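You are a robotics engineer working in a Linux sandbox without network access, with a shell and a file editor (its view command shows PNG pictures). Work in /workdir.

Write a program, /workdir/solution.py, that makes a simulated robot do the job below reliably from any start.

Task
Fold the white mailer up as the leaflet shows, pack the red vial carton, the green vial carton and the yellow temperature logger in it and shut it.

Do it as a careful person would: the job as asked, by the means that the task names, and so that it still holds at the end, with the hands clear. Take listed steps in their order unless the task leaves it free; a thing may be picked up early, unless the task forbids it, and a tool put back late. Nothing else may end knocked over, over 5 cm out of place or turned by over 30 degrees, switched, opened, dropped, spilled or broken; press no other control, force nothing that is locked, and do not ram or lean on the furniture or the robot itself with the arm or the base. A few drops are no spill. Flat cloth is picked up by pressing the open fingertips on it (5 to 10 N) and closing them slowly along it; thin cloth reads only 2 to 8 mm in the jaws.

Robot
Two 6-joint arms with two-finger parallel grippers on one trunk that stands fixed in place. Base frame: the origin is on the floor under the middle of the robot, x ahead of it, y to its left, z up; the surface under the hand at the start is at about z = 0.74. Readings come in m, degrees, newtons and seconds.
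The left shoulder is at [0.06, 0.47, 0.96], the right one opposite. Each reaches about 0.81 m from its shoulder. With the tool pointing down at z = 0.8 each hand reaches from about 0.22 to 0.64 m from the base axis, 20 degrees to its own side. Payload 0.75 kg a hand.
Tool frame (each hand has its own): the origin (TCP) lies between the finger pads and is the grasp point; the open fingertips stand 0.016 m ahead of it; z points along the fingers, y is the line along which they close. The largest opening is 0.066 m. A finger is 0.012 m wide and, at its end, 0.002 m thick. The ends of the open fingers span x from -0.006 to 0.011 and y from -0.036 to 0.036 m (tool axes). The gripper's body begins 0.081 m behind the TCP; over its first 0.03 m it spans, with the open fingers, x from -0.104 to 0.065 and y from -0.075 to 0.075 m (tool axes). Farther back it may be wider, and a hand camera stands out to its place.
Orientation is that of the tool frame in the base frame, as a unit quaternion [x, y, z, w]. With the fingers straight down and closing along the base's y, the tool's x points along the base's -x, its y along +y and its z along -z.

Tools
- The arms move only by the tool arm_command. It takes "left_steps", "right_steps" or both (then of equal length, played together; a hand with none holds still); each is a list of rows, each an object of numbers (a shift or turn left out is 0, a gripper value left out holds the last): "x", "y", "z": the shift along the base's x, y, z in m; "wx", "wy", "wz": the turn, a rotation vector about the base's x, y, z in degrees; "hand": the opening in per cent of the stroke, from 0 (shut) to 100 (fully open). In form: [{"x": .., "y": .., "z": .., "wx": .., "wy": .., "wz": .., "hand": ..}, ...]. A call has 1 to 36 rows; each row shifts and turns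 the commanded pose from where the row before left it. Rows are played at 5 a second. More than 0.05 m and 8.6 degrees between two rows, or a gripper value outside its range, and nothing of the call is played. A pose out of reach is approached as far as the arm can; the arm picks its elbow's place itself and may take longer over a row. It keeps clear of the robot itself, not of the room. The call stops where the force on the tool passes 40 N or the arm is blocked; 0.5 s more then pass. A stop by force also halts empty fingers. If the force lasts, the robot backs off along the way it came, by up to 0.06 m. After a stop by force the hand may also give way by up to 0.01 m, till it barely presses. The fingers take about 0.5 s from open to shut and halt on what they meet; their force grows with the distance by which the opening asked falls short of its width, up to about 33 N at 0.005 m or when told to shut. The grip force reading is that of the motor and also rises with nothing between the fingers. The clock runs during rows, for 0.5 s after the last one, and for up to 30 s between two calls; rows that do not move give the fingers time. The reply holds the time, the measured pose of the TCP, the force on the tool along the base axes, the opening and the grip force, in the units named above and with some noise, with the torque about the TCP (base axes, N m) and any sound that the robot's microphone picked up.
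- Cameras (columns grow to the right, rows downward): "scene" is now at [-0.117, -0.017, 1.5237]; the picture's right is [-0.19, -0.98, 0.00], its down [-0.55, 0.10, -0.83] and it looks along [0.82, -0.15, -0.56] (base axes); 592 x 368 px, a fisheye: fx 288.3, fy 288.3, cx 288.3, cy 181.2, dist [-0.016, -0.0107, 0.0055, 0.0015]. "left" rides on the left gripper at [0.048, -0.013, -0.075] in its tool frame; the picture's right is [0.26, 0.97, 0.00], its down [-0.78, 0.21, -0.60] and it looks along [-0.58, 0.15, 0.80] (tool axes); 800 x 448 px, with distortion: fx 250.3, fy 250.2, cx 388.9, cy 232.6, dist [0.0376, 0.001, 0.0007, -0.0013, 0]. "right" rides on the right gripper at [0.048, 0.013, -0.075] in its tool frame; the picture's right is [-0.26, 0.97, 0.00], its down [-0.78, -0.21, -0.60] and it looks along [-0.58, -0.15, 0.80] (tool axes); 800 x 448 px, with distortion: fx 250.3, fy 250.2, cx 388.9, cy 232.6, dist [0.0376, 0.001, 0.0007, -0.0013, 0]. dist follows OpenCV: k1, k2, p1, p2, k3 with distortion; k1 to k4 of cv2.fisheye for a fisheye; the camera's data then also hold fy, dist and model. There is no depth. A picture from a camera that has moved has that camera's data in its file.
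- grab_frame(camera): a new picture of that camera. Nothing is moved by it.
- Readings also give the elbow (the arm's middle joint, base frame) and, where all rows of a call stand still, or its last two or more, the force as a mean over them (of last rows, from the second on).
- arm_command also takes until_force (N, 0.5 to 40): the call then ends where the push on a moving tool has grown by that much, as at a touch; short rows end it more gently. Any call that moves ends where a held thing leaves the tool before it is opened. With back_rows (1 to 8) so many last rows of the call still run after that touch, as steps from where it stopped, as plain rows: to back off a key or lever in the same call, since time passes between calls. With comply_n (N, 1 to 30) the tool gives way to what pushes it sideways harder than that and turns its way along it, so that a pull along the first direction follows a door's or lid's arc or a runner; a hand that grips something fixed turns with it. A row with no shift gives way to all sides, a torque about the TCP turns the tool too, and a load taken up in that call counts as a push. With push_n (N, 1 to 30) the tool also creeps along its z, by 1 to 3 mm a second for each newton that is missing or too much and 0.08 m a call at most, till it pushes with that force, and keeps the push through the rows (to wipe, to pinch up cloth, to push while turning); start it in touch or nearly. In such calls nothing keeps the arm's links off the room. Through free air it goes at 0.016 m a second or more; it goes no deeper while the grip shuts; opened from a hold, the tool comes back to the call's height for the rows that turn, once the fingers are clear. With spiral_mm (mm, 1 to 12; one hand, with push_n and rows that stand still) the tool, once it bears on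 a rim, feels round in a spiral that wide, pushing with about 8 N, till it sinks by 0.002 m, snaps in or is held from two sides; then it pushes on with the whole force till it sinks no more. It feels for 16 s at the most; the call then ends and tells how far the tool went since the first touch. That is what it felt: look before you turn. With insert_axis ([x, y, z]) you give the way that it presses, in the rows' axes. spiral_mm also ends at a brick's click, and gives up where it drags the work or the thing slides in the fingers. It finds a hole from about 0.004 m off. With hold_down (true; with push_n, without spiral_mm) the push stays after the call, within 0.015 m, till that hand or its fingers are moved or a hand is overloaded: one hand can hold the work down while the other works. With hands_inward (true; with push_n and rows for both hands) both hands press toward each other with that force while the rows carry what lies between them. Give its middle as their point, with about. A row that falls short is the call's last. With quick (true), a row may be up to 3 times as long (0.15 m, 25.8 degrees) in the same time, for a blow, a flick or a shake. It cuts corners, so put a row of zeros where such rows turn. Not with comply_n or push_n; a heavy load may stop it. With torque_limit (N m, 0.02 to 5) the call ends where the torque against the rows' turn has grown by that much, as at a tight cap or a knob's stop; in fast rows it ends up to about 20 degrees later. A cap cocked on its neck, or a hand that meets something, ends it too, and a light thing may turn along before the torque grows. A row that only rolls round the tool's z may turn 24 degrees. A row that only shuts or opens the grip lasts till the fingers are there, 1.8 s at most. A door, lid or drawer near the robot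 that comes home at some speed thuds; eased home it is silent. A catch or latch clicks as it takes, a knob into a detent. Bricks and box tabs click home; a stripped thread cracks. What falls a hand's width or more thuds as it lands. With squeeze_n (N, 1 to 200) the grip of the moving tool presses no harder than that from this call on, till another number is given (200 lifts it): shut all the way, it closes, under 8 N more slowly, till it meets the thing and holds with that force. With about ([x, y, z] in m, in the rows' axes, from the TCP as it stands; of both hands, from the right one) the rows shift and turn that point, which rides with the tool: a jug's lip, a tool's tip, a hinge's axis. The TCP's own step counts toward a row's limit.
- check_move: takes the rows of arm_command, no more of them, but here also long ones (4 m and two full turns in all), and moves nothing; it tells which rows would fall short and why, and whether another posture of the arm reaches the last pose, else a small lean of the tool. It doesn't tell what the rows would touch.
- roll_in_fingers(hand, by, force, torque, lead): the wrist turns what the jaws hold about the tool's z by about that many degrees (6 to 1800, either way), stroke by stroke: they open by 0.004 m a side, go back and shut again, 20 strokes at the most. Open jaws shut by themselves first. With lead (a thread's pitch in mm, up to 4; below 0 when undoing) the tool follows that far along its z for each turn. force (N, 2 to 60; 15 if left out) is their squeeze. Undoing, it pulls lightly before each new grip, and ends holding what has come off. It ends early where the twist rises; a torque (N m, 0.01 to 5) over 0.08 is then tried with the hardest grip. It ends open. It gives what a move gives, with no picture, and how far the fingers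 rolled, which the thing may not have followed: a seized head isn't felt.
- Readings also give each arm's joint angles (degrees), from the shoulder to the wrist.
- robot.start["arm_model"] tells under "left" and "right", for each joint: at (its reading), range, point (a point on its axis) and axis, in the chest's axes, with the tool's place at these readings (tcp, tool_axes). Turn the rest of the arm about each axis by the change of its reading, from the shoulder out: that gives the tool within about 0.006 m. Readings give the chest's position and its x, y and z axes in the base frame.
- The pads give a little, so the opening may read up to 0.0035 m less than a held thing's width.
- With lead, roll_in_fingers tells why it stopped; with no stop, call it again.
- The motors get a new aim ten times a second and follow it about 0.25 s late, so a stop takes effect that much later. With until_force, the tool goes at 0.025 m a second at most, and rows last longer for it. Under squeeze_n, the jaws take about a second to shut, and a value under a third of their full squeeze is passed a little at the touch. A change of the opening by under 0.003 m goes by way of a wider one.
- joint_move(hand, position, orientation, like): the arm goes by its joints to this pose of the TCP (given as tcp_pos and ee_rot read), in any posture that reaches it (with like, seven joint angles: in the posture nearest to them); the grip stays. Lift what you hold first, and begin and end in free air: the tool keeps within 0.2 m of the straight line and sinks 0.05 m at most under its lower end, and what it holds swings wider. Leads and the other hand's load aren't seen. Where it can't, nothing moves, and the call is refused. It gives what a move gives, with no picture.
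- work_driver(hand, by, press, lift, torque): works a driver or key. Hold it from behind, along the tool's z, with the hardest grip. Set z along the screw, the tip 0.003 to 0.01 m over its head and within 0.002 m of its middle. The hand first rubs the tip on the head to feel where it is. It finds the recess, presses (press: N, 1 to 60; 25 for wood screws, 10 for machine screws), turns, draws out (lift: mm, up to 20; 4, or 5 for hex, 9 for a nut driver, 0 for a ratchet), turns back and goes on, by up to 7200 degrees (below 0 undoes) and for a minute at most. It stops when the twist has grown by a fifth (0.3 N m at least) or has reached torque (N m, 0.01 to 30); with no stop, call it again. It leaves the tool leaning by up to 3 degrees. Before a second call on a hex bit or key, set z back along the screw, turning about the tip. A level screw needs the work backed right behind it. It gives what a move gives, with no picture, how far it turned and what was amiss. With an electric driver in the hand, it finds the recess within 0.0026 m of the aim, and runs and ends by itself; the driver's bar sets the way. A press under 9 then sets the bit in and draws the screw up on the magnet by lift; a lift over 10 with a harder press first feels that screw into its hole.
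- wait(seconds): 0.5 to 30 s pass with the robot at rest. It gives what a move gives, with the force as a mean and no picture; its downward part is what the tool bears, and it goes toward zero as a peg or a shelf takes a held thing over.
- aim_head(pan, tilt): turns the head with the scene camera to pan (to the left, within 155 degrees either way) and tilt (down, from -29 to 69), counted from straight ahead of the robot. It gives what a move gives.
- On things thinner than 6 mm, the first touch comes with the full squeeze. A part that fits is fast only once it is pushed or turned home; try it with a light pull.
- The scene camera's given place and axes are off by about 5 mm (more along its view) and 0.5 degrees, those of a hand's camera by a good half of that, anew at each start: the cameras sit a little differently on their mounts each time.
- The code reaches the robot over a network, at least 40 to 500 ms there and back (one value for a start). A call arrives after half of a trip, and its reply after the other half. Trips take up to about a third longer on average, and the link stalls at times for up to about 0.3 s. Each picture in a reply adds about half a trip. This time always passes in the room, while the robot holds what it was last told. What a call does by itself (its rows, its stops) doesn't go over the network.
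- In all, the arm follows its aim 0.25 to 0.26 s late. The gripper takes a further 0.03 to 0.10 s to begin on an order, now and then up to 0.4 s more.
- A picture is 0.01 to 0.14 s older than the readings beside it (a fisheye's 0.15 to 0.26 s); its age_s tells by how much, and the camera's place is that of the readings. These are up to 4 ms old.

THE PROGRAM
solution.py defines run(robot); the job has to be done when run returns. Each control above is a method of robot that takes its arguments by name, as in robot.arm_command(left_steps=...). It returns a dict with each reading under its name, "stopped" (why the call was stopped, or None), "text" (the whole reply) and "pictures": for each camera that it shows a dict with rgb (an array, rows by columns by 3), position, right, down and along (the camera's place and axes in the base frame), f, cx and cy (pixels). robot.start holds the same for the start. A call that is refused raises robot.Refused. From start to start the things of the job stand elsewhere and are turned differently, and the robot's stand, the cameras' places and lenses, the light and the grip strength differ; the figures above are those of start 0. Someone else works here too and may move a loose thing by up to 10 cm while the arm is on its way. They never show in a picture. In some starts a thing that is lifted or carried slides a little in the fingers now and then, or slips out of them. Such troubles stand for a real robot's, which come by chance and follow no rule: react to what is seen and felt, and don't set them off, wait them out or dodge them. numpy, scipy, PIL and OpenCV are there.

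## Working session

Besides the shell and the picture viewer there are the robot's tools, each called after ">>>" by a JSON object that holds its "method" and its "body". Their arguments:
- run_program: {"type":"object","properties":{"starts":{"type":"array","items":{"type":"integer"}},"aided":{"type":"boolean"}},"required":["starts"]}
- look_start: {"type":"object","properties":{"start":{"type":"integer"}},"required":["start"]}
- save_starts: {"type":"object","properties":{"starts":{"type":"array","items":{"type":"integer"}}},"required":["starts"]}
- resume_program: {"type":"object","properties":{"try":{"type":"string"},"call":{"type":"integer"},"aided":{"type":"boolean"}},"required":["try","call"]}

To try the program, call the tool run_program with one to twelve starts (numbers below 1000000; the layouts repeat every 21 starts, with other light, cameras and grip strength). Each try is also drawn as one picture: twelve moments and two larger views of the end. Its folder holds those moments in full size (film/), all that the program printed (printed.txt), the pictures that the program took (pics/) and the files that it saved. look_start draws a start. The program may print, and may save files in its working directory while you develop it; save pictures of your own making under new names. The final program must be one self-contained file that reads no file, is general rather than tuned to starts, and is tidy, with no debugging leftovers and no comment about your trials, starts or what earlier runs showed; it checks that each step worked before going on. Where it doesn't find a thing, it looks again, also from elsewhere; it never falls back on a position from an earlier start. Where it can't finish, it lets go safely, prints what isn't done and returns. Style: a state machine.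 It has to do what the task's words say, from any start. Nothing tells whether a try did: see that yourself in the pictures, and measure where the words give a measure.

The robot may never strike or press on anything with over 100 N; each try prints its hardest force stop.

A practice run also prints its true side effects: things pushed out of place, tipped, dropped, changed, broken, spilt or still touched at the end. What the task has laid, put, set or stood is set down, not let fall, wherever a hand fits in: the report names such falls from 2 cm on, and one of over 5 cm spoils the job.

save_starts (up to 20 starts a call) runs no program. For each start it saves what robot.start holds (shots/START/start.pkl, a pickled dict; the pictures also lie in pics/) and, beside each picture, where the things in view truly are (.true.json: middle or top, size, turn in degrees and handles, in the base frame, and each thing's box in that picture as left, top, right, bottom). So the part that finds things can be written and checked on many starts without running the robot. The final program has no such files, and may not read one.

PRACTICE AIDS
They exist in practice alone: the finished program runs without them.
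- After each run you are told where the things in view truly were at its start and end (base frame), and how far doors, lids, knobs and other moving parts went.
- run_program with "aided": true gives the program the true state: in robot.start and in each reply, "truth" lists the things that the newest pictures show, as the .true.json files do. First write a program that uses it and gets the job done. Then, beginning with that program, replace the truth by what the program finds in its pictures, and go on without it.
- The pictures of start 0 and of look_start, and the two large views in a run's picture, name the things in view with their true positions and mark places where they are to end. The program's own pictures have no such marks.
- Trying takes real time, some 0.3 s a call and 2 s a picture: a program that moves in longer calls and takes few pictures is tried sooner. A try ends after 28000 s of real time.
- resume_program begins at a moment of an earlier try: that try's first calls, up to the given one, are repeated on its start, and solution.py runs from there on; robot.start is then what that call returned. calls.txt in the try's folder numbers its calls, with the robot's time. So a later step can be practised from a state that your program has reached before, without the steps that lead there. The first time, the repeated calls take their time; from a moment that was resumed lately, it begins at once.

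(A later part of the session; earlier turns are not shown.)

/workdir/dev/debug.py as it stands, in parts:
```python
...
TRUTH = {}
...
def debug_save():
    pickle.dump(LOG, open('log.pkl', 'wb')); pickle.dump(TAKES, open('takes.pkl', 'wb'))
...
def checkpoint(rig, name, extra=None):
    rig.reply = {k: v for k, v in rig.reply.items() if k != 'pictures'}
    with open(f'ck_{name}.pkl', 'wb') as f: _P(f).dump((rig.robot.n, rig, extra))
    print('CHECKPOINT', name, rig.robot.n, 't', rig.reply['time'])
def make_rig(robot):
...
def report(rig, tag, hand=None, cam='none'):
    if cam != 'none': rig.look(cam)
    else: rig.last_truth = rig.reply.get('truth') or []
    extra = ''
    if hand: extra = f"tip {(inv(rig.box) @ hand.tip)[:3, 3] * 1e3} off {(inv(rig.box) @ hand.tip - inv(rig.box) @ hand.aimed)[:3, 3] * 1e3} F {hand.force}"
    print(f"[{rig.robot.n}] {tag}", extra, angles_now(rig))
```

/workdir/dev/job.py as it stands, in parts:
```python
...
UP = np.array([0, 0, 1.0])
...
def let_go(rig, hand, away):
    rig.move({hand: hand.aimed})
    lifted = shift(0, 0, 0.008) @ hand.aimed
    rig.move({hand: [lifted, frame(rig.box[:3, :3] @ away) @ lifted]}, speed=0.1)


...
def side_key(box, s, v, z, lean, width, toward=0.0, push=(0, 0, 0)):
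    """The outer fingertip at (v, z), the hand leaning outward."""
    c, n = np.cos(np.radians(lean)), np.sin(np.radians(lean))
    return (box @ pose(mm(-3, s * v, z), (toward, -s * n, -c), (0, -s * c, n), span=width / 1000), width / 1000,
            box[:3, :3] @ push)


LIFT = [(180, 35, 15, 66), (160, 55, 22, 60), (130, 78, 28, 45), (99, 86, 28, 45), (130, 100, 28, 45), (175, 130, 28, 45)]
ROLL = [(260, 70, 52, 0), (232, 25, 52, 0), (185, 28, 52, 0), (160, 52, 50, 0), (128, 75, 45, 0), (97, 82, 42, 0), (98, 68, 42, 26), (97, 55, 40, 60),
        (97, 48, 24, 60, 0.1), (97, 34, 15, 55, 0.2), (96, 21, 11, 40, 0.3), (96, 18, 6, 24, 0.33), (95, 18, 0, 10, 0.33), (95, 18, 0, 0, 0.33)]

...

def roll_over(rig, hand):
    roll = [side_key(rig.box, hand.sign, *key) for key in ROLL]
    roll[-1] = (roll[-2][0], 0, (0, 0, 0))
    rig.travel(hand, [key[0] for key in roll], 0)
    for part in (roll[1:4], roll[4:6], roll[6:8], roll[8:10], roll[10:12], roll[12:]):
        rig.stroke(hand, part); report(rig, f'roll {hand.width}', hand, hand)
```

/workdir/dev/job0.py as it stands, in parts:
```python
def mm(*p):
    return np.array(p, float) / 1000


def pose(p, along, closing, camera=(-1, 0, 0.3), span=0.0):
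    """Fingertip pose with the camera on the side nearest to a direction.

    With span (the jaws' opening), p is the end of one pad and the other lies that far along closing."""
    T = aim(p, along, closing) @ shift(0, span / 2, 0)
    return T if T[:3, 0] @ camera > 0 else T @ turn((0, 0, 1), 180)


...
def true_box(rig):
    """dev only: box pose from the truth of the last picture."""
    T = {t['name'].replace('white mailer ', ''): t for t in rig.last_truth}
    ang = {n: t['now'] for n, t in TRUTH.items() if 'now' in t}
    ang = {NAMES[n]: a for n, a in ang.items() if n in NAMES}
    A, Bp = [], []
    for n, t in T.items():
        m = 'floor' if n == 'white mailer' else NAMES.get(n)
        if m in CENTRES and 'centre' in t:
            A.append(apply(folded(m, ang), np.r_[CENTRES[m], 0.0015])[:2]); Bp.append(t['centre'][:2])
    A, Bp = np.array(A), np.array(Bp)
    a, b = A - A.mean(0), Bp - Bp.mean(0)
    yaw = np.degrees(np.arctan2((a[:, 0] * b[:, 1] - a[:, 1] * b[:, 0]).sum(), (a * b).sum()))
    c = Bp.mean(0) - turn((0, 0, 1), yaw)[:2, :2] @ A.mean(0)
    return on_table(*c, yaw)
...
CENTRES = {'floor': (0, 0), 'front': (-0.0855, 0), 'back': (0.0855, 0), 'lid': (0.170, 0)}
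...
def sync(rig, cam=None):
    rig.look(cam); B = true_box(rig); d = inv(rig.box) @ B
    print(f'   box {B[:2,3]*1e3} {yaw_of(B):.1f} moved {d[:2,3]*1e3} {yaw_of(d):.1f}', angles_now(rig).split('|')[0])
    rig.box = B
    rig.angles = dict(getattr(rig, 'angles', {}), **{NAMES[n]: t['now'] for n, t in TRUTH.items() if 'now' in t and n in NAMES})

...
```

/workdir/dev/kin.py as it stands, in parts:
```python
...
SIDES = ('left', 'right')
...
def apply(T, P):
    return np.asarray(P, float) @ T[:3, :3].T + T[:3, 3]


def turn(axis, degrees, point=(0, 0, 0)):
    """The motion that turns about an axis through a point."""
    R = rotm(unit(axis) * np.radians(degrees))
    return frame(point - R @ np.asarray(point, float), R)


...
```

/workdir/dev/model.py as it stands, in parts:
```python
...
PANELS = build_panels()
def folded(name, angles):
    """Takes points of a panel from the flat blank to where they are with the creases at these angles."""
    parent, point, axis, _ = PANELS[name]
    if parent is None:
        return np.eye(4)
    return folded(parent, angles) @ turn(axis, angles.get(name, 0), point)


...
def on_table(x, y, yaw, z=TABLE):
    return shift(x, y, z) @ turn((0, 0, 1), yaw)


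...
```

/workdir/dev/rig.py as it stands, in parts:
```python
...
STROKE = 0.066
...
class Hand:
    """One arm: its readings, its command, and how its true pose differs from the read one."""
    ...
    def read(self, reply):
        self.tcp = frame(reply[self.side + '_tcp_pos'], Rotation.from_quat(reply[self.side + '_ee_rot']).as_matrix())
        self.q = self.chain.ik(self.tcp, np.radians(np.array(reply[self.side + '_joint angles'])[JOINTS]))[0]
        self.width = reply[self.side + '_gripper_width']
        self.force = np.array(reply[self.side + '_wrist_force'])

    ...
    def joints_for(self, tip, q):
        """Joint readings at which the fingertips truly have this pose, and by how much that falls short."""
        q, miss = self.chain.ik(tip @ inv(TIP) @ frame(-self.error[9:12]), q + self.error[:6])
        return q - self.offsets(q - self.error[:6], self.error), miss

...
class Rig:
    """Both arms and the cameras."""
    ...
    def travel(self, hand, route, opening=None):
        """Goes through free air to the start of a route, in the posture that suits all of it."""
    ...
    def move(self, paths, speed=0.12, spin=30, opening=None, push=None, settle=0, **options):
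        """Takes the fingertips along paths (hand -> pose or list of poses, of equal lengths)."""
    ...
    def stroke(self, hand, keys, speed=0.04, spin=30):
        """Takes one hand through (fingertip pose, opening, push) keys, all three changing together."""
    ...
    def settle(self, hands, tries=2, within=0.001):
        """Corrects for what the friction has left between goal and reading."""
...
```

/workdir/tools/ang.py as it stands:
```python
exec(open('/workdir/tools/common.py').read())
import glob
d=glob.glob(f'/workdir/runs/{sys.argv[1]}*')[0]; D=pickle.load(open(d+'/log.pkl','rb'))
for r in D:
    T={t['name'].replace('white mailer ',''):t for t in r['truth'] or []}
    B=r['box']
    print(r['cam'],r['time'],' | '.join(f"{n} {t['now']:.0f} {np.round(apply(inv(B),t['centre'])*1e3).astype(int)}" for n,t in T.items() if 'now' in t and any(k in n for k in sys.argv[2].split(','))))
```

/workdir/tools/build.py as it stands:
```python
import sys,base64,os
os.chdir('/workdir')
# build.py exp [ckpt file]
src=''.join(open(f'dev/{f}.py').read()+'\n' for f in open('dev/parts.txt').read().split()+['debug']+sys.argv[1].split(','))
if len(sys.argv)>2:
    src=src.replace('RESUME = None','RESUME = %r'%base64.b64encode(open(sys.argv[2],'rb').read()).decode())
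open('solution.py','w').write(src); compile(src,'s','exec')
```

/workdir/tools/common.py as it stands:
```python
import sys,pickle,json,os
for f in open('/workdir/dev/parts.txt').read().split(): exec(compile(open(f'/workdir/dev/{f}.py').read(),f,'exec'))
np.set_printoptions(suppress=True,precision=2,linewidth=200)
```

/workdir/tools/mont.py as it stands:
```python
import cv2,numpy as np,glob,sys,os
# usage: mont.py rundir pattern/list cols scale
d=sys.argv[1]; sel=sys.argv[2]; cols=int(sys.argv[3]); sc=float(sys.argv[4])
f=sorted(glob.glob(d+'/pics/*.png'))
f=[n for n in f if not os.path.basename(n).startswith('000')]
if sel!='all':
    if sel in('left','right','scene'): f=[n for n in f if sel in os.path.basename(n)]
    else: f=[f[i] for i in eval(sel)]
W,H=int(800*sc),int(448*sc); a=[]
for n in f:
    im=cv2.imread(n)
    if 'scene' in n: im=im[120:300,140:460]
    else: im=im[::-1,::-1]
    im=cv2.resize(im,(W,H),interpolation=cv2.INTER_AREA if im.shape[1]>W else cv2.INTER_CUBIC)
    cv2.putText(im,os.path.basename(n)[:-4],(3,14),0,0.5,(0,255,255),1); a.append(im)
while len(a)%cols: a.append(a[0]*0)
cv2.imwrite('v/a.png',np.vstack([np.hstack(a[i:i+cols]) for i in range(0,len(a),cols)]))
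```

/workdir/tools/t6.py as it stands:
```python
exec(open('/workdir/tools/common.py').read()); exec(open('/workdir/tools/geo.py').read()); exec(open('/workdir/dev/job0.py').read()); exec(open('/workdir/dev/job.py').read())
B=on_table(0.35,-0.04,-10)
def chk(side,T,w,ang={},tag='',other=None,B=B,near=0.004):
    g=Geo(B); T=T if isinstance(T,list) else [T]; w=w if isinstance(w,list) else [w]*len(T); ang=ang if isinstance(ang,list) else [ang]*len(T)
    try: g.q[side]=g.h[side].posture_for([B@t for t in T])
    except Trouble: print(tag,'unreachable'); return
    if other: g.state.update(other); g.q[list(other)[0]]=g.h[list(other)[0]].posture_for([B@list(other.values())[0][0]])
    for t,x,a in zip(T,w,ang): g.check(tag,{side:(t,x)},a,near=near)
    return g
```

```bash
cd /workdir && cat >> dev/job.py <<'E'


def stand_walls(rig, hand):
    """Presses on both ears of one side and draws them together, which stands the front and back walls upright."""
    s = hand.sign

    def key(z, width, force=0):
        return rig.box @ pose(mm(0, s * 91, z), (0, 0, -1), (1, 0, 0), camera=(0, -s, 0)), width / 1000, -force * UP

    keys = [key(95, 55), key(64, 55), key(61, 55, 4), key(60, 55, 10), key(55, 38, 14), key(51, 24, 14)]
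    rig.travel(hand, [k[0] for k in keys], 0.055)
    rig.move({hand: keys[1][0]}, speed=0.06, settle=1)
    rig.stroke(hand, keys[2:], speed=0.015); report(rig, f'stood {hand.width}', hand, hand)
E
cat > tools/t7.py <<'E'
exec(open('/workdir/tools/t6.py').read())
B=on_table(0.39,-0.037,0)
for side,s,o in(('right',-1,'left'),):
  A={'back':90,'front':90,**{f'{a} {b} ear':90 for a in SIDES for b in('front','back')}}
  H=pose(mm(0,-s*91,52),(0,0,-1),(1,0,0),(0,s,0))
  chk(o,H,0.025,A,'hold',B=B)
  for keys,an in((ROLL[5:],[(88,8,28),(88,15,30),(90,22,35),(90,42,48),(90,57,60),(90,70,72),(90,82,82),(90,90,90),(90,90,90)]),):
    K=[side_key(np.eye(4),s,*k) for k in keys]
    chk(side,[k[0] for k in K],[k[1] for k in K],[dict(A,**{side+' outer':a,side+' top':b,side+' inner':c}) for a,b,c in an],'',other={o:(H,0.025)},B=B)
E
python3 tools/t7.py
cat > dev/e4.py <<'E'
def run(robot):
  try:
    rig,_=make_rig(robot); L,R=rig.left,rig.right
    let_go(rig,L,mm(-10,0,90))
    stand_walls(rig,L); sync(rig)
    checkpoint(rig,'stood')
    roll_over(rig,R); sync(rig)
    checkpoint(rig,'rolled')
  finally: debug_save()
E
python3 tools/build.py job0,job,e4 runs/039_start0/ck_lifted.pkl
```

```text
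hold L q[ 51  45  69   0  66 141] [lid:rail -8] [tuck:rail -3] [left front ear:f+0 -0] [left back ear:f-0 -0] [left wing:rail -12]
 R q[ 30  25 113  67  39 -23]
 R q[ 31  27 112  68  38 -23] [right outer:f-0 3] [right top:f-0 2] [right inner:f+0 -25]
 R q[ 34  28 109  64  37 -17] [right outer:f-0 2] [right inner:f+0 -16]
 R q[ 42  28 105  28  30  21] [right outer:f-0 2] [right inner:f+0 1]
 R q[ 47  30 103   4  29  45] [lid:dummy -5] [tuck:dummy 1] [right outer:f-0 2] [right inner:f+0 -13] [right wing:dummy -1]
 R q[ 50  31 105 -14  25  63] [lid:dummy -6] [tuck:dummy 2] [right outer:f-0 1] [right inner:f+0 -16] [right wing:dummy -7]
 R q[ 51  33 104 -22  29  70] [lid:dummy -9] [tuck:dummy -2] [right outer:f-0 1] [right inner:f+0 -19] [right wing:dummy -9]
 R q[ 53  34 100 -25  37  71] [lid:dummy -17] [tuck:dummy -12] [right front ear:f-0 4] [right outer:f-0 -32] [right top:f+2 1] [right inner:f+0 -30] [right wing:dummy -9]
 R q[ 52  34 101 -25  36  71] [lid:dummy -12] [tuck:dummy -7] [right front ear:f+1 -15] [right back ear:f+1 3] [right outer:f-0 -32] [right top:f+2 -3] [right inner:f+0 -30] [right wing:dummy -10]
```

```bash
cd /workdir && cat > tools/t7.py <<'E'
exec(open('/workdir/tools/t6.py').read())
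B=on_table(0.39,-0.037,0)
def side_key(box, s, v, z, lean, width, toward=0.0, push=(0, 0, 0)):
    c, n = np.cos(np.radians(lean)), np.sin(np.radians(lean))
    return (box @ pose(mm(-3, s * v, z), (TW, -s * n, -c), (0, -s * c, n), camera=(1,0,0), span=width / 1000), width / 1000,  box[:3, :3] @ push)
for TW in (0.17,):
 for side,s,o in(('right',-1,'left'),('left',1,'right')):
  A={'back':90,'front':90,**{f'{a} {b} ear':90 for a in SIDES for b in('front','back')}}
  H=pose(mm(0,-s*91,52),(0,0,-1),(1,0,0),(0,s,0))
  for keys,an in((ROLL,[(0,0,0)]*5+[(88,8,28),(88,15,30),(90,22,35),(90,42,48),(90,57,60),(90,70,72),(90,82,82),(90,90,90),(90,90,90)]),):
    K=[side_key(np.eye(4),s,*k) for k in keys]
    chk(side,[k[0] for k in K],[k[1] for k in K],[dict(A,**{side+' outer':a,side+' top':b,side+' inner':c}) for a,b,c in an],'',other={o:(H,0.025)},B=B)
E
python3 tools/t7.py
```

```text
 unreachable
 unreachable
```

```bash
cd /workdir && cat >> tools/t7.py <<'E'
h=Hand('right',ST)
for k in ROLL:
  T=side_key(B,-1,*k)[0]; out=[]
  for w in ((0,70,90),(0,70,-90),(0,-50,90),(0,-50,-90),(100,50,150),(100,50,-150),(-100,-50,0)):
    q,m=h.joints_for(T,np.radians(np.r_[30,30,100,w]))
    if m<0.002: out.append(tuple(np.degrees(q).round().astype(int).tolist()))
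  print(k,set(out))
E
python3 tools/t7.py
```

```text
 unreachable
 unreachable
(260, 70, 52, 0) {(1, 22, 134, -95, -51, -68), (1, 22, 134, 85, 51, 112)}
(232, 25, 52, 0) {(7, 32, 133, 96, 49, 102), (7, 32, 133, -84, -49, -78)}
(185, 28, 52, 0) {(16, 32, 131, 104, 46, 104), (16, 32, 131, -76, -46, -76)}
(160, 52, 50, 0) {(21, 26, 130, -78, -41, -67), (21, 26, 130, 102, 41, 113)}
(128, 75, 45, 0) {(28, 21, 126, -87, -32, -51), (28, 21, 126, 93, 32, 129)}
(97, 82, 42, 0) {(34, 21, 121, 85, 27, 142), (34, 21, 121, -95, -27, -38)}
(98, 68, 42, 26) {(35, 23, 120, 86, 26, 141), (35, 23, 120, -94, -26, -39)}
(97, 55, 40, 60) {(38, 24, 117, -100, -24, -31), (38, 24, 117, 80, 24, 149)}
(97, 48, 24, 60, 0.1) {(44, 26, 108, 25, 24, -155), (44, 26, 108, -155, -24, 25)}
(97, 34, 15, 55, 0.2) {(47, 30, 103, 6, 30, -137), (47, 30, 103, -174, -30, 43)}
(96, 21, 11, 40, 0.3) {(48, 32, 101, 0, 31, -132)}
(96, 18, 6, 24, 0.33) {(49, 34, 99, 174, -36, 53), (49, 34, 99, -6, 36, -127)}
(95, 18, 0, 10, 0.33) {(50, 36, 96, 169, -43, 58), (50, 36, 96, -11, 43, -122)}
(95, 18, 0, 0, 0.33) {(50, 35, 97, -11, 42, -123), (50, 35, 97, 169, -42, 57)}
```

>>> {"method": "resume_program", "body": {"try": "039_start0", "call": 216, "aided": true}}

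```text
start 0: the program ran to its end; ended at 338 s after 25 calls; force stops 0; side effects: mailer left front ear is still touched; mailer left back ear is still touched; mailer right side is still touched; mailer right inner is still touched; mailer lid is still touched; picture: runs/041_start0/film.png
truly, at the start (base frame, m): white mailer middle [0.323, -0.028, 0.741], turned -106.0 degrees; red vial carton middle [0.319, 0.277, 0.756], turned -115.0 degrees; white mailer inside top [0.327, -0.029, 0.743], turned -106.0 degrees; green vial carton middle [0.436, 0.258, 0.756], turned -93.0 degrees; yellow temperature logger middle [0.35, -0.436, 0.749], turned -130.0 degrees; white mailer left wall top middle [0.367, 0.126, 0.741], turned to 0.0 degrees (shut 90.0, open 0.0); white mailer left outer wall middle [0.358, 0.092, 0.741], turned to -0.0 degrees (shut 90.0, open 0.0); white mailer left front ear middle [0.274, 0.105, 0.741], turned to -0.0 degrees (shut 90.0, open 0.0); white mailer left inner wall middle [0.377, 0.159, 0.741], turned to 0.0 degrees (shut 90.0, open 0.0); white mailer right back ear middle [0.372, -0.16, 0.741], turned to 0.0 degrees (shut 90.0, open 0.0); white mailer right outer wall middle [0.288, -0.148, 0.741], turned to -0.0 degrees (shut 90.0, open 0.0); white mailer right wall top middle [0.278, -0.181, 0.741], turned to 0.0 degrees (shut 90.0, open 0.0); white mailer left back ear middle [0.435, 0.058, 0.741], turned to 0.0 degrees (shut 90.0, open 0.0); white mailer right inner wall middle [0.269, -0.214, 0.741], turned to 0.0 degrees (shut 90.0, open 0.0); white mailer back wall middle [0.405, -0.051, 0.741], turned to -0.0 degrees (shut 90.0, open 0.0); white mailer front wall middle [0.241, -0.004, 0.741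], turned to 0.0 degrees (shut 90.0, open 0.0)
truly, at the end (base frame, m): white mailer middle [0.393, -0.026, 0.741], turned -91.0 degrees; red vial carton middle [0.319, 0.277, 0.756], turned -115.0 degrees; white mailer inside top [0.397, -0.026, 0.743], turned -91.0 degrees; green vial carton middle [0.436, 0.258, 0.756], turned -93.0 degrees; yellow temperature logger middle [0.35, -0.436, 0.749], turned -130.0 degrees; white mailer right inner wall middle [0.392, -0.113, 0.777], turned to 120.7 degrees (shut 90.0, open 0.0); white mailer right outer wall middle [0.392, -0.119, 0.773], turned to 90.4 degrees (shut 90.0, open 0.0); white mailer right front ear middle [0.363, -0.115, 0.771], turned to 89.9 degrees (shut 90.0, open 0.0); white mailer right wall top middle [0.392, -0.116, 0.806], turned to 58.9 degrees (shut 90.0, open 0.0); white mailer left front ear middle [0.365, 0.061, 0.771], turned to 97.4 degrees (shut 90.0, open 0.0); white mailer left back ear middle [0.428, 0.06, 0.774], turned to 100.1 degrees (shut 90.0, open 0.0); white mailer left outer wall middle [0.395, 0.099, 0.742], turned to 0.7 degrees (shut 90.0, open 0.0); white mailer left lid wing middle [0.464, 0.079, 0.856], turned to -1.5 degrees (shut 90.0, open 0.0); white mailer left wall top middle [0.395, 0.134, 0.742], turned to 0.2 degrees (shut 90.0, open 0.0); white mailer front wall middle [0.34, -0.025, 0.773], turned to 91.4 degrees (shut 90.0, open 0.0); white mailer right lid wing middle [0.456, -0.131, 0.857], turned to 13.6 degrees (shut 90.0, open 0.0)
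truly, parts that move: white mailer left wall top turns from 90 (shut) to 0 (open) degrees: 0 at the start, 0 to 0.2 on the way, 0.2 at the end; white mailer left outer wall turns from 90 (shut) to 0 (open) degrees: -0 at the start, -0 to 3 on the way, 0.7 at the end; white mailer left front ear turns from 90 (shut) to 0 (open) degrees: -0 at the start, -0 to 97.4 on the way, 97.4 at the end; white mailer left inner wall turns from 90 (shut) to 0 (open) degrees: 0 at the start, 0 to 0 on the way, -0 at the end; white mailer right back ear turns from 90 (shut) to 0 (open) degrees: 0 at the start, 0 to 89.7 on the way, 89.7 at the end; white mailer right outer wall turns from 90 (shut) to 0 (open) degrees: -0 at the start, -0 to 91 on the way, 90.4 at the end; white mailer right wall top turns from 90 (shut) to 0 (open) degrees: 0 at the start, -1.7 to 58.9 on the way, 58.9 at the end; white mailer left back ear turns from 90 (shut) to 0 (open) degrees: 0 at the start, 0 to 100.1 on the way, 100.1 at the end
[224] stood 0.0234 tip [ 0.7 92.4 50.7] off [ 0.7  1.4 -0.3] F [ 2.2  0.4 26.4] Lfront ear=85 Lback ear=90 Rwing=14 Rinner=-19 front=93 back=86 | box 392 -33 0 -2 t0
   box [391.9 -29.5] -1.5 moved [0.1 2.6] 0.0 Lfront ear=85 Lback ear=90 Rwing=14 Rinner=-19 front=93 back=86 
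CHECKPOINT stood 225 t 319.0
[230] roll 0.0 tip [  -3.8 -162.    49.9] off [-0.8 -2.  -2.1] F [-2.9 -3.2 -6.7] Rinner=-29 Lfront ear=86 Lback ear=90 Router=65 Rwing=14 front=93 | box 392 -33 0 -1 t0
[232] roll 0.0 tip [  -1.9 -101.4   78.7] off [ 1.1 -4.4 -3.3] F [ -7.3 -10.2   3.6] Rinner=-9 Rwall top=9 Lfront ear=86 Lback ear=90 Router=90 Rwing=14 front=93 | box 392 -33 1 -1 t0
[234] roll 0.0603 tip [ -1.3 -76.9  72.9] off [ 1.7 -2.9 -1.4] F [ -6.3 -10.    5.4] Rwall top=31 Rinner=36 Lfront ear=86 Router=90 Lback ear=91 Louter=3 Rwing=14 front=93 back=86 | box 392 -33 3 -1 t2
[236] roll 0.0572 tip [  0.5 -73.7  44.1] off [ 3.5 -3.3  3. ] F [ -6.5 -12.7   8.8] Rinner=57 Rwall top=53 Router=91 Rfront ear=111 Lfront ear=87 Lback ear=92 front=92 Rwing=14 | box 393 -33 0 -1 t0
[238] roll 0.0244 tip [  0.4 -83.9  21.8] off [3.4 0.2 2.5] F [-2.3 -7.1  6.2] Rinner=107 Router=90 Rfront ear=96 Rwall top=55 Lfront ear=95 Lback ear=98 front=91 back=85 | box 393 -27 0 -1 t0
[240] roll 0.0081 tip [ -0.1 -89.8  19.6] off [2.9 0.2 1.6] F [-3.1 -8.2  3.4] Rinner=121 Router=90 Rfront ear=90 Rwall top=59 Lfront ear=97 Lback ear=100 front=91 Rwing=14 | box 393 -26 0 -1 t0
   box [393.1 -25.9] -0.7 moved [1.2 3.6] 0.8 Rinner=121 Router=90 Rfront ear=90 Rwall top=59 Lfront ear=97 Lback ear=100 front=91 Rwing=14 
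CHECKPOINT rolled 241 t 338.0
```

```bash
cd /workdir && ls runs/041_start0/pics/*.png | xargs -n1 basename | tr '\n' ' '; python3 tools/mont.py runs/041_start0 "[0,4,5,6,7,8]" 2 0.8; python3 tools/ang.py 041 'back,right'
```

```text
261_right.png 269_left.png 270_scene.png 275_right.png 277_right.png 279_right.png 281_right.png 284_right.png 286_right.png 287_scene.png left 319.0 left back ear 90 [33 89 33] | right lid wing 14 [  63 -105  117] | right inner wall -19 [   0 -180   52] | right wall top 1 [   0 -148   41] | back wall 86 [56  0 33]
scene 319.0 left back ear 90 [33 89 33] | right lid wing 14 [  64 -105  117] | right inner wall -19 [   0 -180   52] | right wall top 1 [   0 -148   41] | back wall 86 [56  0 33]
right 327.4 right inner wall -29 [   0 -153   82] | right wall top -2 [   0 -126   62] | left back ear 90 [33 86 33] | right outer wall 65 [   1 -110   30] | right lid wing 14 [  64 -108  117]
right 330.1 right inner wall -9 [  1 -95 103] | right wall top 9 [  1 -96  69] | left back ear 90 [33 86 33] | right outer wall 90 [  1 -97  34] | right lid wing 14 [  64 -107  118]
right 332.5 right wall top 31 [  1 -92  73] | right inner wall 36 [  1 -61  87] | right outer wall 90 [  1 -96  39] | left back ear 91 [33 87 33] | right lid wing 14 [  64 -104  123] | back wall 86 [57 -2 36]
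right 334.6 right inner wall 57 [  2 -60  57] | right wall top 53 [  2 -92  67] | right outer wall 91 [  2 -95  33] | right front ear 111 [-30 -84  31] | left back ear 92 [33 86 33] | right lid wing 14 [  65 -107  117]
right 336.4 right inner wall 107 [  3 -75  39] | right outer wall 90 [  3 -90  33] | right front ear 96 [-27 -85  31] | right wall top 55 [  2 -87  67] | left back ear 98 [34 89 34] | back wall 85 [58  3 33]
right 338.0 right inner wall 121 [  2 -83  37] | right outer wall 90 [  3 -89  33] | right front ear 90 [-27 -86  31] | right wall top 59 [  2 -86  66] | left back ear 100 [34 90 34] | right lid wing 14 [  67 -100  117]
scene 338.0 right inner wall 121 [  2 -83  37] | right outer wall 90 [  3 -89  33] | right front ear 90 [-27 -86  31] | right wall top 59 [  2 -86  66] | left back ear 100 [34 90 34] | right lid wing 14 [  67 -100  117]
```

View /workdir/v/a.png

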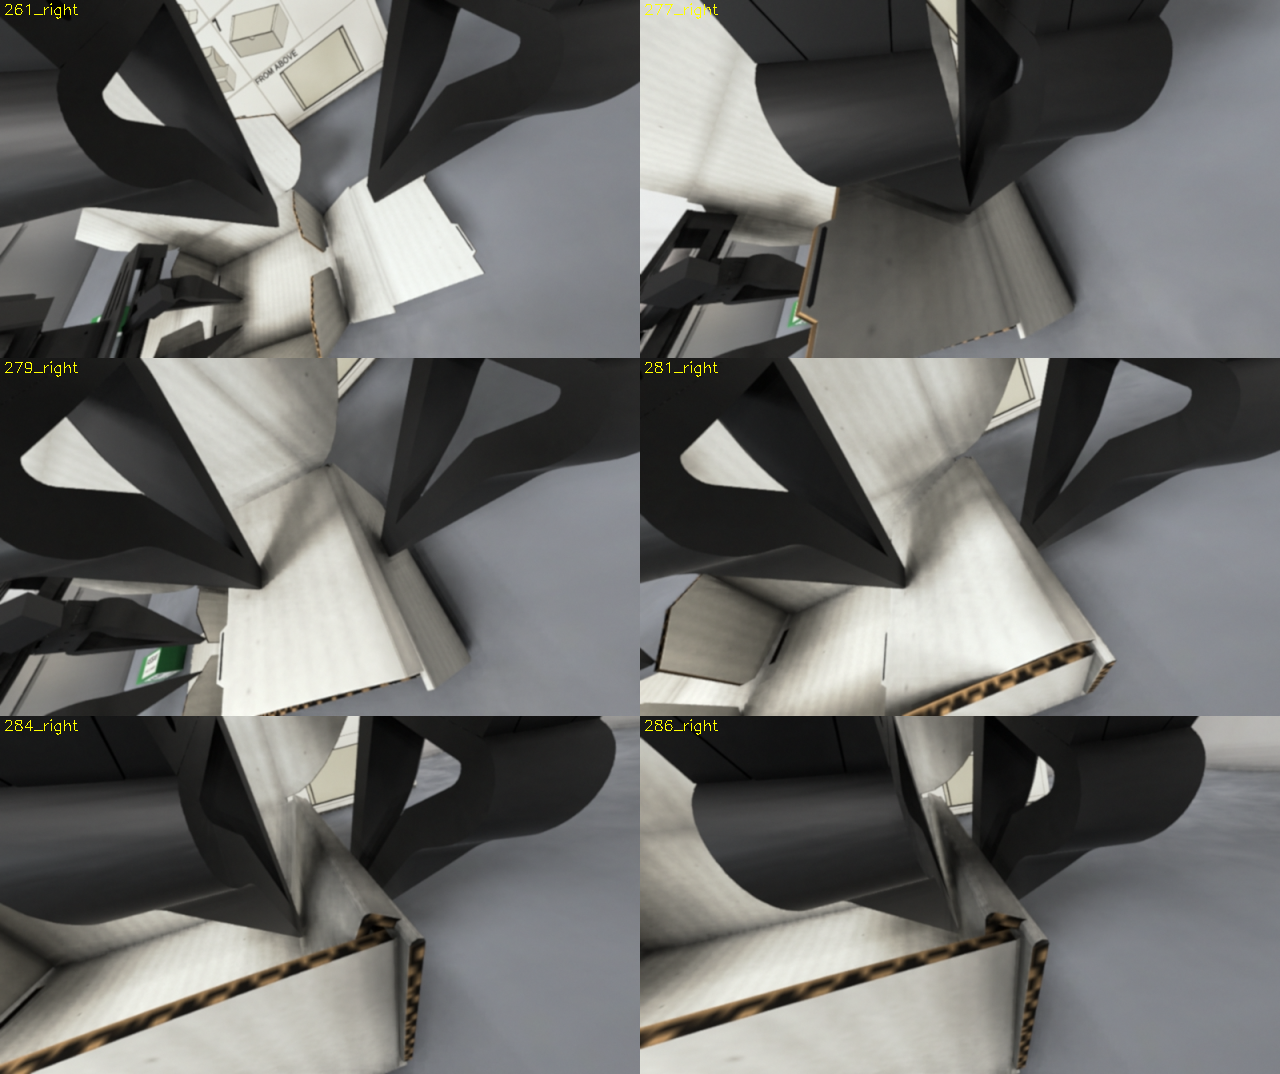

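```bash
cd /workdir && python3 - <<'E'
s=open('dev/job.py').read()
a=s.index("def stand_walls")
s=s[:a]+'''def ear_keys_down(box, s):
    def key(angle, force=0, above=0):
        ends = [apply(folded(wall, {wall: angle}) @ turn((1, 0, 0), 90, mm(0, 90, 1.5)), mm(u, 90 + e, 1.5))
                for wall, u, e in (('front', -104, 41), ('back', 110.1, 30))]
        span = ends[1] - ends[0]
        middle = (ends[0] + ends[1]) / 2 * (1, 0, 1) + mm(0, s * 91, above)
        tip = pose(middle, (span[2], -s * 0.25 * span[0], -span[0]), span, camera=(0, -s, 0))
        return box @ tip, min(STROKE, np.linalg.norm(span) - 0.002), -force * UP

    return [key(75, 0, 35), key(75, 0, 4), key(75, 4), key(76, 10), key(84, 14), key(93, 14)]


def stand_walls(rig, hand):
    """Presses on both ears of one side and draws them together, which stands the front and back walls upright."""
    keys = ear_keys_down(rig.box, hand.sign)
    rig.travel(hand, [k[0] for k in keys], keys[0][1])
    rig.move({hand: keys[1][0]}, speed=0.06, settle=1)
    rig.stroke(hand, keys[2:], speed=0.015); report(rig, f'stood {hand.width}', hand, hand)
'''
s=s.replace("pose(mm(-3, s * v, z), (toward","pose(mm(-16, s * v, z), (toward")
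s=s.replace("(97, 48, 24, 60, 0.1), (97, 34, 15, 55, 0.2), (96, 21, 11, 40, 0.3), (96, 18, 6, 24, 0.33), (95, 18, 0, 10, 0.33), (95, 18, 0, 0, 0.33)]","(97, 48, 24, 60, 0.05), (97, 36, 13, 55, 0.15), (96, 28, 8, 40, 0.3), (96, 26, 4, 24, 0.36), (95, 26, 0, 10, 0.36), (95, 26, 0, 0, 0.36)]")
open('dev/job.py','w').write(s)
E
cat > tools/t7.py <<'E'
exec(open('/workdir/tools/t6.py').read())
B=on_table(0.39,-0.037,0)
for side,s,o in(('right',-1,'left'),):
  A={'back':90,'front':90,**{f'{a} {b} ear':90 for a in SIDES for b in('front','back')}}
  K=ear_keys_down(np.eye(4),-s)
  for k in K: print(k[0][:3,3]*1e3,k[0][:3,2],k[1])
  chk(o,[k[0] for k in K],[k[1] for k in K],[dict(A,front=a,back=a) for a in (75,75,75,76,84,93)],'hold',B=B)
  H=K[-1][0]
  for keys,an in((ROLL[5:],[(88,8,28),(88,15,30),(90,22,35),(90,42,48),(90,57,60),(90,70,72),(90,82,82),(90,90,90),(90,90,90)]),):
    K=[side_key(np.eye(4),s,*k) for k in keys]
    chk(side,[k[0] for k in K],[k[1] for k in K],[dict(A,**{side+' outer':a,side+' top':b,side+' inner':c}) for a,b,c in an],'',other={o:(H,0.025)},B=B)
E
python3 tools/t7.py; python3 tools/build.py job0,job,e4 runs/039_start0/ck_lifted.pkl
```

```text
[ 6.1  91.   96.93] [ 0.04 -0.24 -0.97] 0.06494925581476914
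[ 6.1  91.   65.93] [ 0.04 -0.24 -0.97] 0.06494925581476914
[ 6.1  91.   61.93] [ 0.04 -0.24 -0.97] 0.06494925581476914
[ 6.07 91.   61.56] [ 0.05 -0.24 -0.97] 0.0628587795709672
[ 5.79 91.   57.97] [ 0.1  -0.24 -0.97] 0.04672810634069741
[ 5.33 91.   52.62] [ 0.2  -0.24 -0.95] 0.03024137404527484
hold L q[ 48  34  82  10  52 132]
hold L q[ 48  37  83  10  48 131] [left front ear:f+0 3] [left back ear:f-0 3]
hold L q[ 48  37  84  10  48 131] [left front ear:f+0 -0] [left back ear:f-0 -0]
hold L q[ 48  37  84  10  47 131] [left front ear:f+0 -0] [left back ear:f-0 -0]
hold L q[ 49  36  86   7  43 134] [left front ear:f+0 -0] [left back ear:f-0 -0] [left wing:rail 4]
hold L q[ 51  35  91  -1  36 140] [left front ear:f+0 -1] [left back ear:f-0 -0] [left wing:rail 1]
 R q[ 31  24 116  69  38 -25]
 R q[ 32  25 115  70  37 -25] [right outer:f-0 3] [right top:f-0 2] [right inner:f+0 -25]
 R q[ 35  26 112  66  35 -19] [right outer:f-0 2] [right inner:f+0 -16]
 R q[ 42  27 105  30  33  19] [right outer:f-0 2] [right inner:f+0 1]
 R q[ 48  30 102   4  33  45] [lid:dummy -7] [tuck:dummy -3] [right outer:f-0 2] [right inner:f+0 -13] [right wing:dummy -2]
 R q[ 52  30 105 -17  30  67] [lid:dummy -5] [tuck:dummy -6] [right outer:f-0 1] [right inner:f+0 1] [right wing:dummy 1]
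 R q[ 54  31 105 -26  32  76] [lid:dummy 3] [right outer:f-0 1] [right inner:f+0 2] [right wing:dummy 4]
 R q[ 55  32 103 -28  36  76] [lid:dummy 3] [right front ear:f-0 4] [right outer:f-0 -32] [right top:f+1 1] [right inner:f+0 -30] [right wing:dummy 3]
 R q[ 54  31 104 -28  36  76] [lid:dummy 3] [right front ear:f+0 -22] [right outer:f-0 -32] [right top:f+1 -3] [right inner:f+0 -28] [right wing:dummy 3]
```

```bash
cd /workdir && sed -i 's/(97, 36, 13, 55, 0.15), (96, 28, 8, 40, 0.3)/(97, 38, 12, 55, 0.25), (96, 28, 7, 40, 0.35)/' dev/job.py && python3 tools/t7.py | tail -7; python3 tools/build.py job0,job,e4 runs/039_start0/ck_lifted.pkl
```

```text
 R q[ 35  26 112  66  35 -19] [right outer:f-0 2] [right inner:f+0 -16]
 R q[ 42  27 105  30  33  19] [right outer:f-0 2] [right inner:f+0 1]
 R q[ 50  29 105  -7  29  57] [lid:dummy 2] [tuck:dummy -5] [right outer:f-0 2] [right inner:f+0 1]
 R q[ 53  31 105 -24  29  74] [lid:dummy 2] [tuck:dummy 2] [right outer:f-0 1] [right inner:f+0 1]
 R q[ 54  31 105 -26  32  76] [lid:dummy 3] [right outer:f-0 1] [right inner:f+0 2] [right wing:dummy 4]
 R q[ 55  32 103 -28  36  76] [lid:dummy 3] [right front ear:f-0 4] [right outer:f-0 -32] [right top:f+1 1] [right inner:f+0 -30] [right wing:dummy 3]
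 R q[ 54  31 104 -28  36  76] [lid:dummy 3] [right front ear:f+0 -22] [right outer:f-0 -32] [right top:f+1 -3] [right inner:f+0 -28] [right wing:dummy 3]
```

>>> {"method": "resume_program", "body": {"try": "039_start0", "call": 216, "aided": true}}

```text
start 0: the program crashed; ended at 337 s after 22 calls; force stops 0; side effects: mailer left back ear is still touched; mailer right side is still touched; mailer right inner is still touched; picture: runs/042_start0/film.png
truly, at the start (base frame, m): white mailer middle [0.323, -0.028, 0.741], turned -106.0 degrees; red vial carton middle [0.319, 0.277, 0.756], turned -115.0 degrees; white mailer inside top [0.327, -0.029, 0.743], turned -106.0 degrees; green vial carton middle [0.436, 0.258, 0.756], turned -93.0 degrees; yellow temperature logger middle [0.35, -0.436, 0.749], turned -130.0 degrees; white mailer left wall top middle [0.367, 0.126, 0.741], turned to 0.0 degrees (shut 90.0, open 0.0); white mailer left outer wall middle [0.358, 0.092, 0.741], turned to -0.0 degrees (shut 90.0, open 0.0); white mailer left front ear middle [0.274, 0.105, 0.741], turned to -0.0 degrees (shut 90.0, open 0.0); white mailer left inner wall middle [0.377, 0.159, 0.741], turned to 0.0 degrees (shut 90.0, open 0.0); white mailer right back ear middle [0.372, -0.16, 0.741], turned to 0.0 degrees (shut 90.0, open 0.0); white mailer right outer wall middle [0.288, -0.148, 0.741], turned to -0.0 degrees (shut 90.0, open 0.0); white mailer right wall top middle [0.278, -0.181, 0.741], turned to 0.0 degrees (shut 90.0, open 0.0); white mailer left back ear middle [0.435, 0.058, 0.741], turned to 0.0 degrees (shut 90.0, open 0.0); white mailer right inner wall middle [0.269, -0.214, 0.741], turned to 0.0 degrees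 (shut 90.0, open 0.0); white mailer back wall middle [0.405, -0.051, 0.741], turned to -0.0 degrees (shut 90.0, open 0.0); white mailer front wall middle [0.241, -0.004, 0.741], turned to 0.0 degrees (shut 90.0, open 0.0)
truly, at the end (base frame, m): white mailer middle [0.379, -0.019, 0.741], turned -85.0 degrees; red vial carton middle [0.319, 0.277, 0.756], turned -115.0 degrees; white mailer inside top [0.383, -0.019, 0.743], turned -85.0 degrees; green vial carton middle [0.436, 0.258, 0.756], turned -93.0 degrees; yellow temperature logger middle [0.35, -0.436, 0.749], turned -130.0 degrees; white mailer right inner wall middle [0.387, -0.093, 0.782], turned to 106.1 degrees (shut 90.0, open 0.0); white mailer right wall top middle [0.388, -0.11, 0.807], turned to 46.1 degrees (shut 90.0, open 0.0); white mailer right front ear middle [0.351, -0.112, 0.776], turned to 89.3 degrees (shut 90.0, open 0.0); white mailer right outer wall middle [0.388, -0.112, 0.773], turned to 89.1 degrees (shut 90.0, open 0.0); white mailer left back ear middle [0.412, 0.068, 0.777], turned to 106.7 degrees (shut 90.0, open 0.0); white mailer left front ear middle [0.334, 0.067, 0.776], turned to 90.2 degrees (shut 90.0, open 0.0); white mailer left outer wall middle [0.368, 0.105, 0.742], turned to 0.0 degrees (shut 90.0, open 0.0); white mailer left wall top middle [0.364, 0.14, 0.742], turned to 0.2 degrees (shut 90.0, open 0.0); white mailer left lid wing middle [0.455, 0.094, 0.853], turned to 0.1 degrees (shut 90.0, open 0.0); white mailer front wall middle [0.319, -0.025, 0.772], turned to 77.9 degrees (shut 90.0, open 0.0); white mailer back wall middle [0.442, -0.013, 0.772], turned to 74.2 degrees (shut 90.0, open 0.0)
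truly, parts that move: white mailer left wall top turns from 90 (shut) to 0 (open) degrees: 0 at the start, 0 to 0.2 on the way, 0.2 at the end; white mailer left outer wall turns from 90 (shut) to 0 (open) degrees: -0 at the start, -0 to 1.6 on the way, 0 at the end; white mailer left front ear turns from 90 (shut) to 0 (open) degrees: -0 at the start, -0 to 93.3 on the way, 90.2 at the end; white mailer left inner wall turns from 90 (shut) to 0 (open) degrees: 0 at the start, 0 to 0 on the way, -0 at the end; white mailer right back ear turns from 90 (shut) to 0 (open) degrees: 0 at the start, 0 to 96.8 on the way, 89.2 at the end; white mailer right outer wall turns from 90 (shut) to 0 (open) degrees: -0 at the start, -0 to 90.7 on the way, 89.1 at the end; white mailer right wall top turns from 90 (shut) to 0 (open) degrees: 0 at the start, 0 to 60.8 on the way, 46.1 at the end; white mailer left back ear turns from 90 (shut) to 0 (open) degrees: 0 at the start, 0 to 122.7 on the way, 106.7 at the end
[225] stood 0.0296 tip [ 1.3 98.7 46.1] off [-4.   7.7 -6.5] F [ 5.9 -3.5 14.2] Lback ear=90 Lfront ear=78 Rinner=-19 Rwing=14 back=75 front=93 | box 384 -31 0 2 t0
   box [384.2 -27.7] 1.9 moved [-7.7  4.2] 3.4 Lback ear=90 Lfront ear=78 Rinner=-19 Rwing=14 back=75 front=93 
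CHECKPOINT stood 226 t 319.5
[231] roll 0.0001 tip [ -16.1 -161.7   50.2] off [-0.1 -1.7 -1.8] F [-1.7 -2.2 -6.8] Rinner=-18 Lback ear=90 Lfront ear=79 Router=58 Rfront ear=88 Rback ear=90 | box 384 -31 1 2 t0
[233] roll 0.0001 tip [ -15.9 -101.9   77.9] off [ 0.1 -4.9 -4.1] F [-4.6 -8.2 -1.7] Rinner=-15 Rwall top=7 Lback ear=90 Lfront ear=79 Router=90 Rback ear=90 Rwing=14 | box 384 -31 2 2 t1
[235] roll 0.06 tip [-15.3 -76.8  72.1] off [ 0.7 -2.7 -2.2] F [-6.9 -9.8  4.3] Rwall top=27 Lback ear=121 Rinner=23 Router=91 Lfront ear=92 Rback ear=92 Rwing=14 back=74 | box 378 -9 3 3 t2
[237] roll 0.0567 tip [-15.5 -69.6  45.8] off [0.5 0.5 2.1] F [-4.2 -5.7  6.4] Rwall top=61 Router=90 Rinner=61 Lback ear=123 Rfront ear=92 Lfront ear=93 Rback ear=97 back=74 | box 378 -7 0 3 t0
<238> stopped in row 5 (right hand): the held thing left the tool; the commanded pose is now the measured one
Traceback (most recent call last):
  File "solution.py", line 1138, in run
    roll_over(rig,R); sync(rig)
    ~~~~~~~~~^^^^^^^
  File "solution.py", line 1110, in roll_over
    rig.stroke(hand, part); report(rig, f'roll {hand.width}', hand, hand)
    ~~~~~~~~~~^^^^^^^^^^^^
  File "solution.py", line 688, in stroke
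    self.play({hand: rows})
    ~~~~~~~~~^^^^^^^^^^^^^^
  File "solution.py", line 628, in play
    raise Trouble(f'the arm was stopped ({why})')
<run_path>.Trouble: the arm was stopped (stopped in row 5 (right hand): the held thing left the tool; the commanded pose is now the measured one)
```

```bash
cd /workdir
python3 - <<'E'
s=open('dev/job0.py').read()
s=s.replace("ang = {n: t['now'] for n, t in TRUTH.items() if 'now' in t}","ang = {n: t['now'] for n, t in T.items() if 'now' in t}")
s=s.replace("if m in CENTRES and 'centre' in t:","known = lambda m: m == 'floor' or (m in ang and known(PANELS[m][0]))\n        if m in CENTRES and 'centre' in t and known(m):")
s=s.replace("    A, Bp = np.array(A), np.array(Bp)\n","""    M = T.get('white mailer')
    if M:
        for du in (-0.05, 0.05): A.append((du, 0)); Bp.append(apply(on_table(*M['centre'][:2], M['yaw'] + 90), (du, 0, 0))[:2])
    A, Bp = np.array(A), np.array(Bp)
""")
open('dev/job0.py','w').write(s)
s=open('dev/job.py').read()
a=s.index("def ear_keys_down")
s=s[:a]+'''def ear_keys_down(box, s, last=89):
    def key(angle, force=0, above=0, out=0):
        u, _, z = apply(folded('back', {'back': angle}) @ turn((1, 0, 0), 90, mm(0, 90, 1.5)), mm(106.8, 126, 1.5))
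        tip = pose((0, s * (76 + out) / 1000, z + (2.3 + above) / 1000), (0, -s * 0.92, -0.39), (1, 0, 0), camera=-UP)
        return box @ tip, 2 * (u - 0.0066), -force * UP

    return [key(74, 0, 45, 45), key(74, 0, 25), key(74, 0, 4), key(74, 1), key(82, 5), key(last, 8)]


def stand_walls(rig, hand):
    """Presses on both ears of one side and draws them together, which stands the front and back walls upright."""
    keys = ear_keys_down(rig.box, hand.sign)
    rig.travel(hand, [k[0] for k in keys], keys[0][1])
    rig.move({hand: [keys[1][0], keys[2][0]]}, speed=0.06, settle=1)
    rig.stroke(hand, keys[3:], speed=0.015); report(rig, f'stood {hand.width}', hand, hand)
    rig.settle([hand]); report(rig, f'stood {hand.width}', hand, hand)
'''
a=s.index("def roll_over"); b=s.index("def ear_keys_down")
s=s[:a]+'''def roll_over(rig, hand):
    roll = [side_key(rig.box, hand.sign, *key) for key in ROLL]
    rig.travel(hand, [key[0] for key in roll], 0)
    for part in (roll[1:6], roll[6:8], roll[8:9]):
        rig.stroke(hand, part); report(rig, f'roll {hand.width}', hand, hand)


def roll_home(rig, hand):
    roll = [side_key(rig.box, hand.sign, *key) for key in ROLL]
    for part in (roll[9:10], roll[10:11], roll[11:12], roll[12:13]):
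        rig.stroke(hand, part, speed=0.025); report(rig, f'roll {hand.width}', hand, hand)


'''+s[b:]
s=s.replace(", (95, 26, 0, 10, 0.36), (95, 26, 0, 0, 0.36)]",", (95, 26, 0, 10, 0.36)]").replace("(98, 68, 42, 26), (97, 55, 40, 60)","(99, 68, 42, 26), (99, 55, 40, 60)").replace("(97, 48, 24, 60, 0.05)","(99, 48, 24, 60, 0.05)")
open('dev/job.py','w').write(s)
E
cat > tools/t7.py <<'E'
exec(open('/workdir/tools/t6.py').read())
B=on_table(0.39,-0.037,0)
for side,s,o in(('right',-1,'left'),):
  A={'back':90,'front':90,**{f'{a} {b} ear':90 for a in SIDES for b in('front','back')}}
  K=ear_keys_down(np.eye(4),-s)
  for k in K: print(k[0][:3,3]*1e3,k[0][:3,2],k[1])
  W=side_key(np.eye(4),s,*ROLL[8])
  chk(o,[k[0] for k in K],[k[1] for k in K],[dict(A,front=a,back=a) for a in (74,74,74,74,82,89)],'hold',B=B,other={side:W[:2]})
E
python3 tools/t7.py
cat > dev/e4.py <<'E'
def run(robot):
  try:
    rig,_=make_rig(robot); L,R=rig.left,rig.right
    sync(rig)
    roll_over(rig,R); sync(rig,R)
    let_go(rig,L,mm(-10,0,90)); sync(rig,L)
    checkpoint(rig,'cupped')
    stand_walls(rig,L); sync(rig)
    checkpoint(rig,'stood')
    roll_home(rig,R); sync(rig)
    checkpoint(rig,'rolled')
  finally: debug_save()
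E
python3 tools/build.py job0,job,e4 runs/039_start0/ck_lifted.pkl
```

```text
[  0.   121.   109.48] [ 0.   -0.92 -0.39] 0.05469646266671614
[ 0.   76.   89.48] [ 0.   -0.92 -0.39] 0.05469646266671614
[ 0.   76.   68.48] [ 0.   -0.92 -0.39] 0.05469646266671614
[ 0.   76.   64.48] [ 0.   -0.92 -0.39] 0.05469646266671614
[ 0.  76.  61.1] [ 0.   -0.92 -0.39] 0.03819737851198983
[ 0.   76.   57.22] [ 0.   -0.92 -0.39] 0.024653940068516973
hold L q[ 30  32 113 -79 -54  37]
hold L q[ 35  38 107 -75 -51  37]
hold L q[ 35  41 106 -73 -52  34] [left front ear:f-0 4] [left back ear:f+0 4]
hold L q[ 35  42 106 -72 -52  34] [left front ear:f-0 -0] [left back ear:f+0 -0]
hold L q[ 35  42 106 -72 -52  33] [left front ear:f-0 -0] [left back ear:f+0 -0]
hold L q[ 35  43 106 -72 -52  33] [left front ear:f-0 -0] [left back ear:f+0 -0]
```

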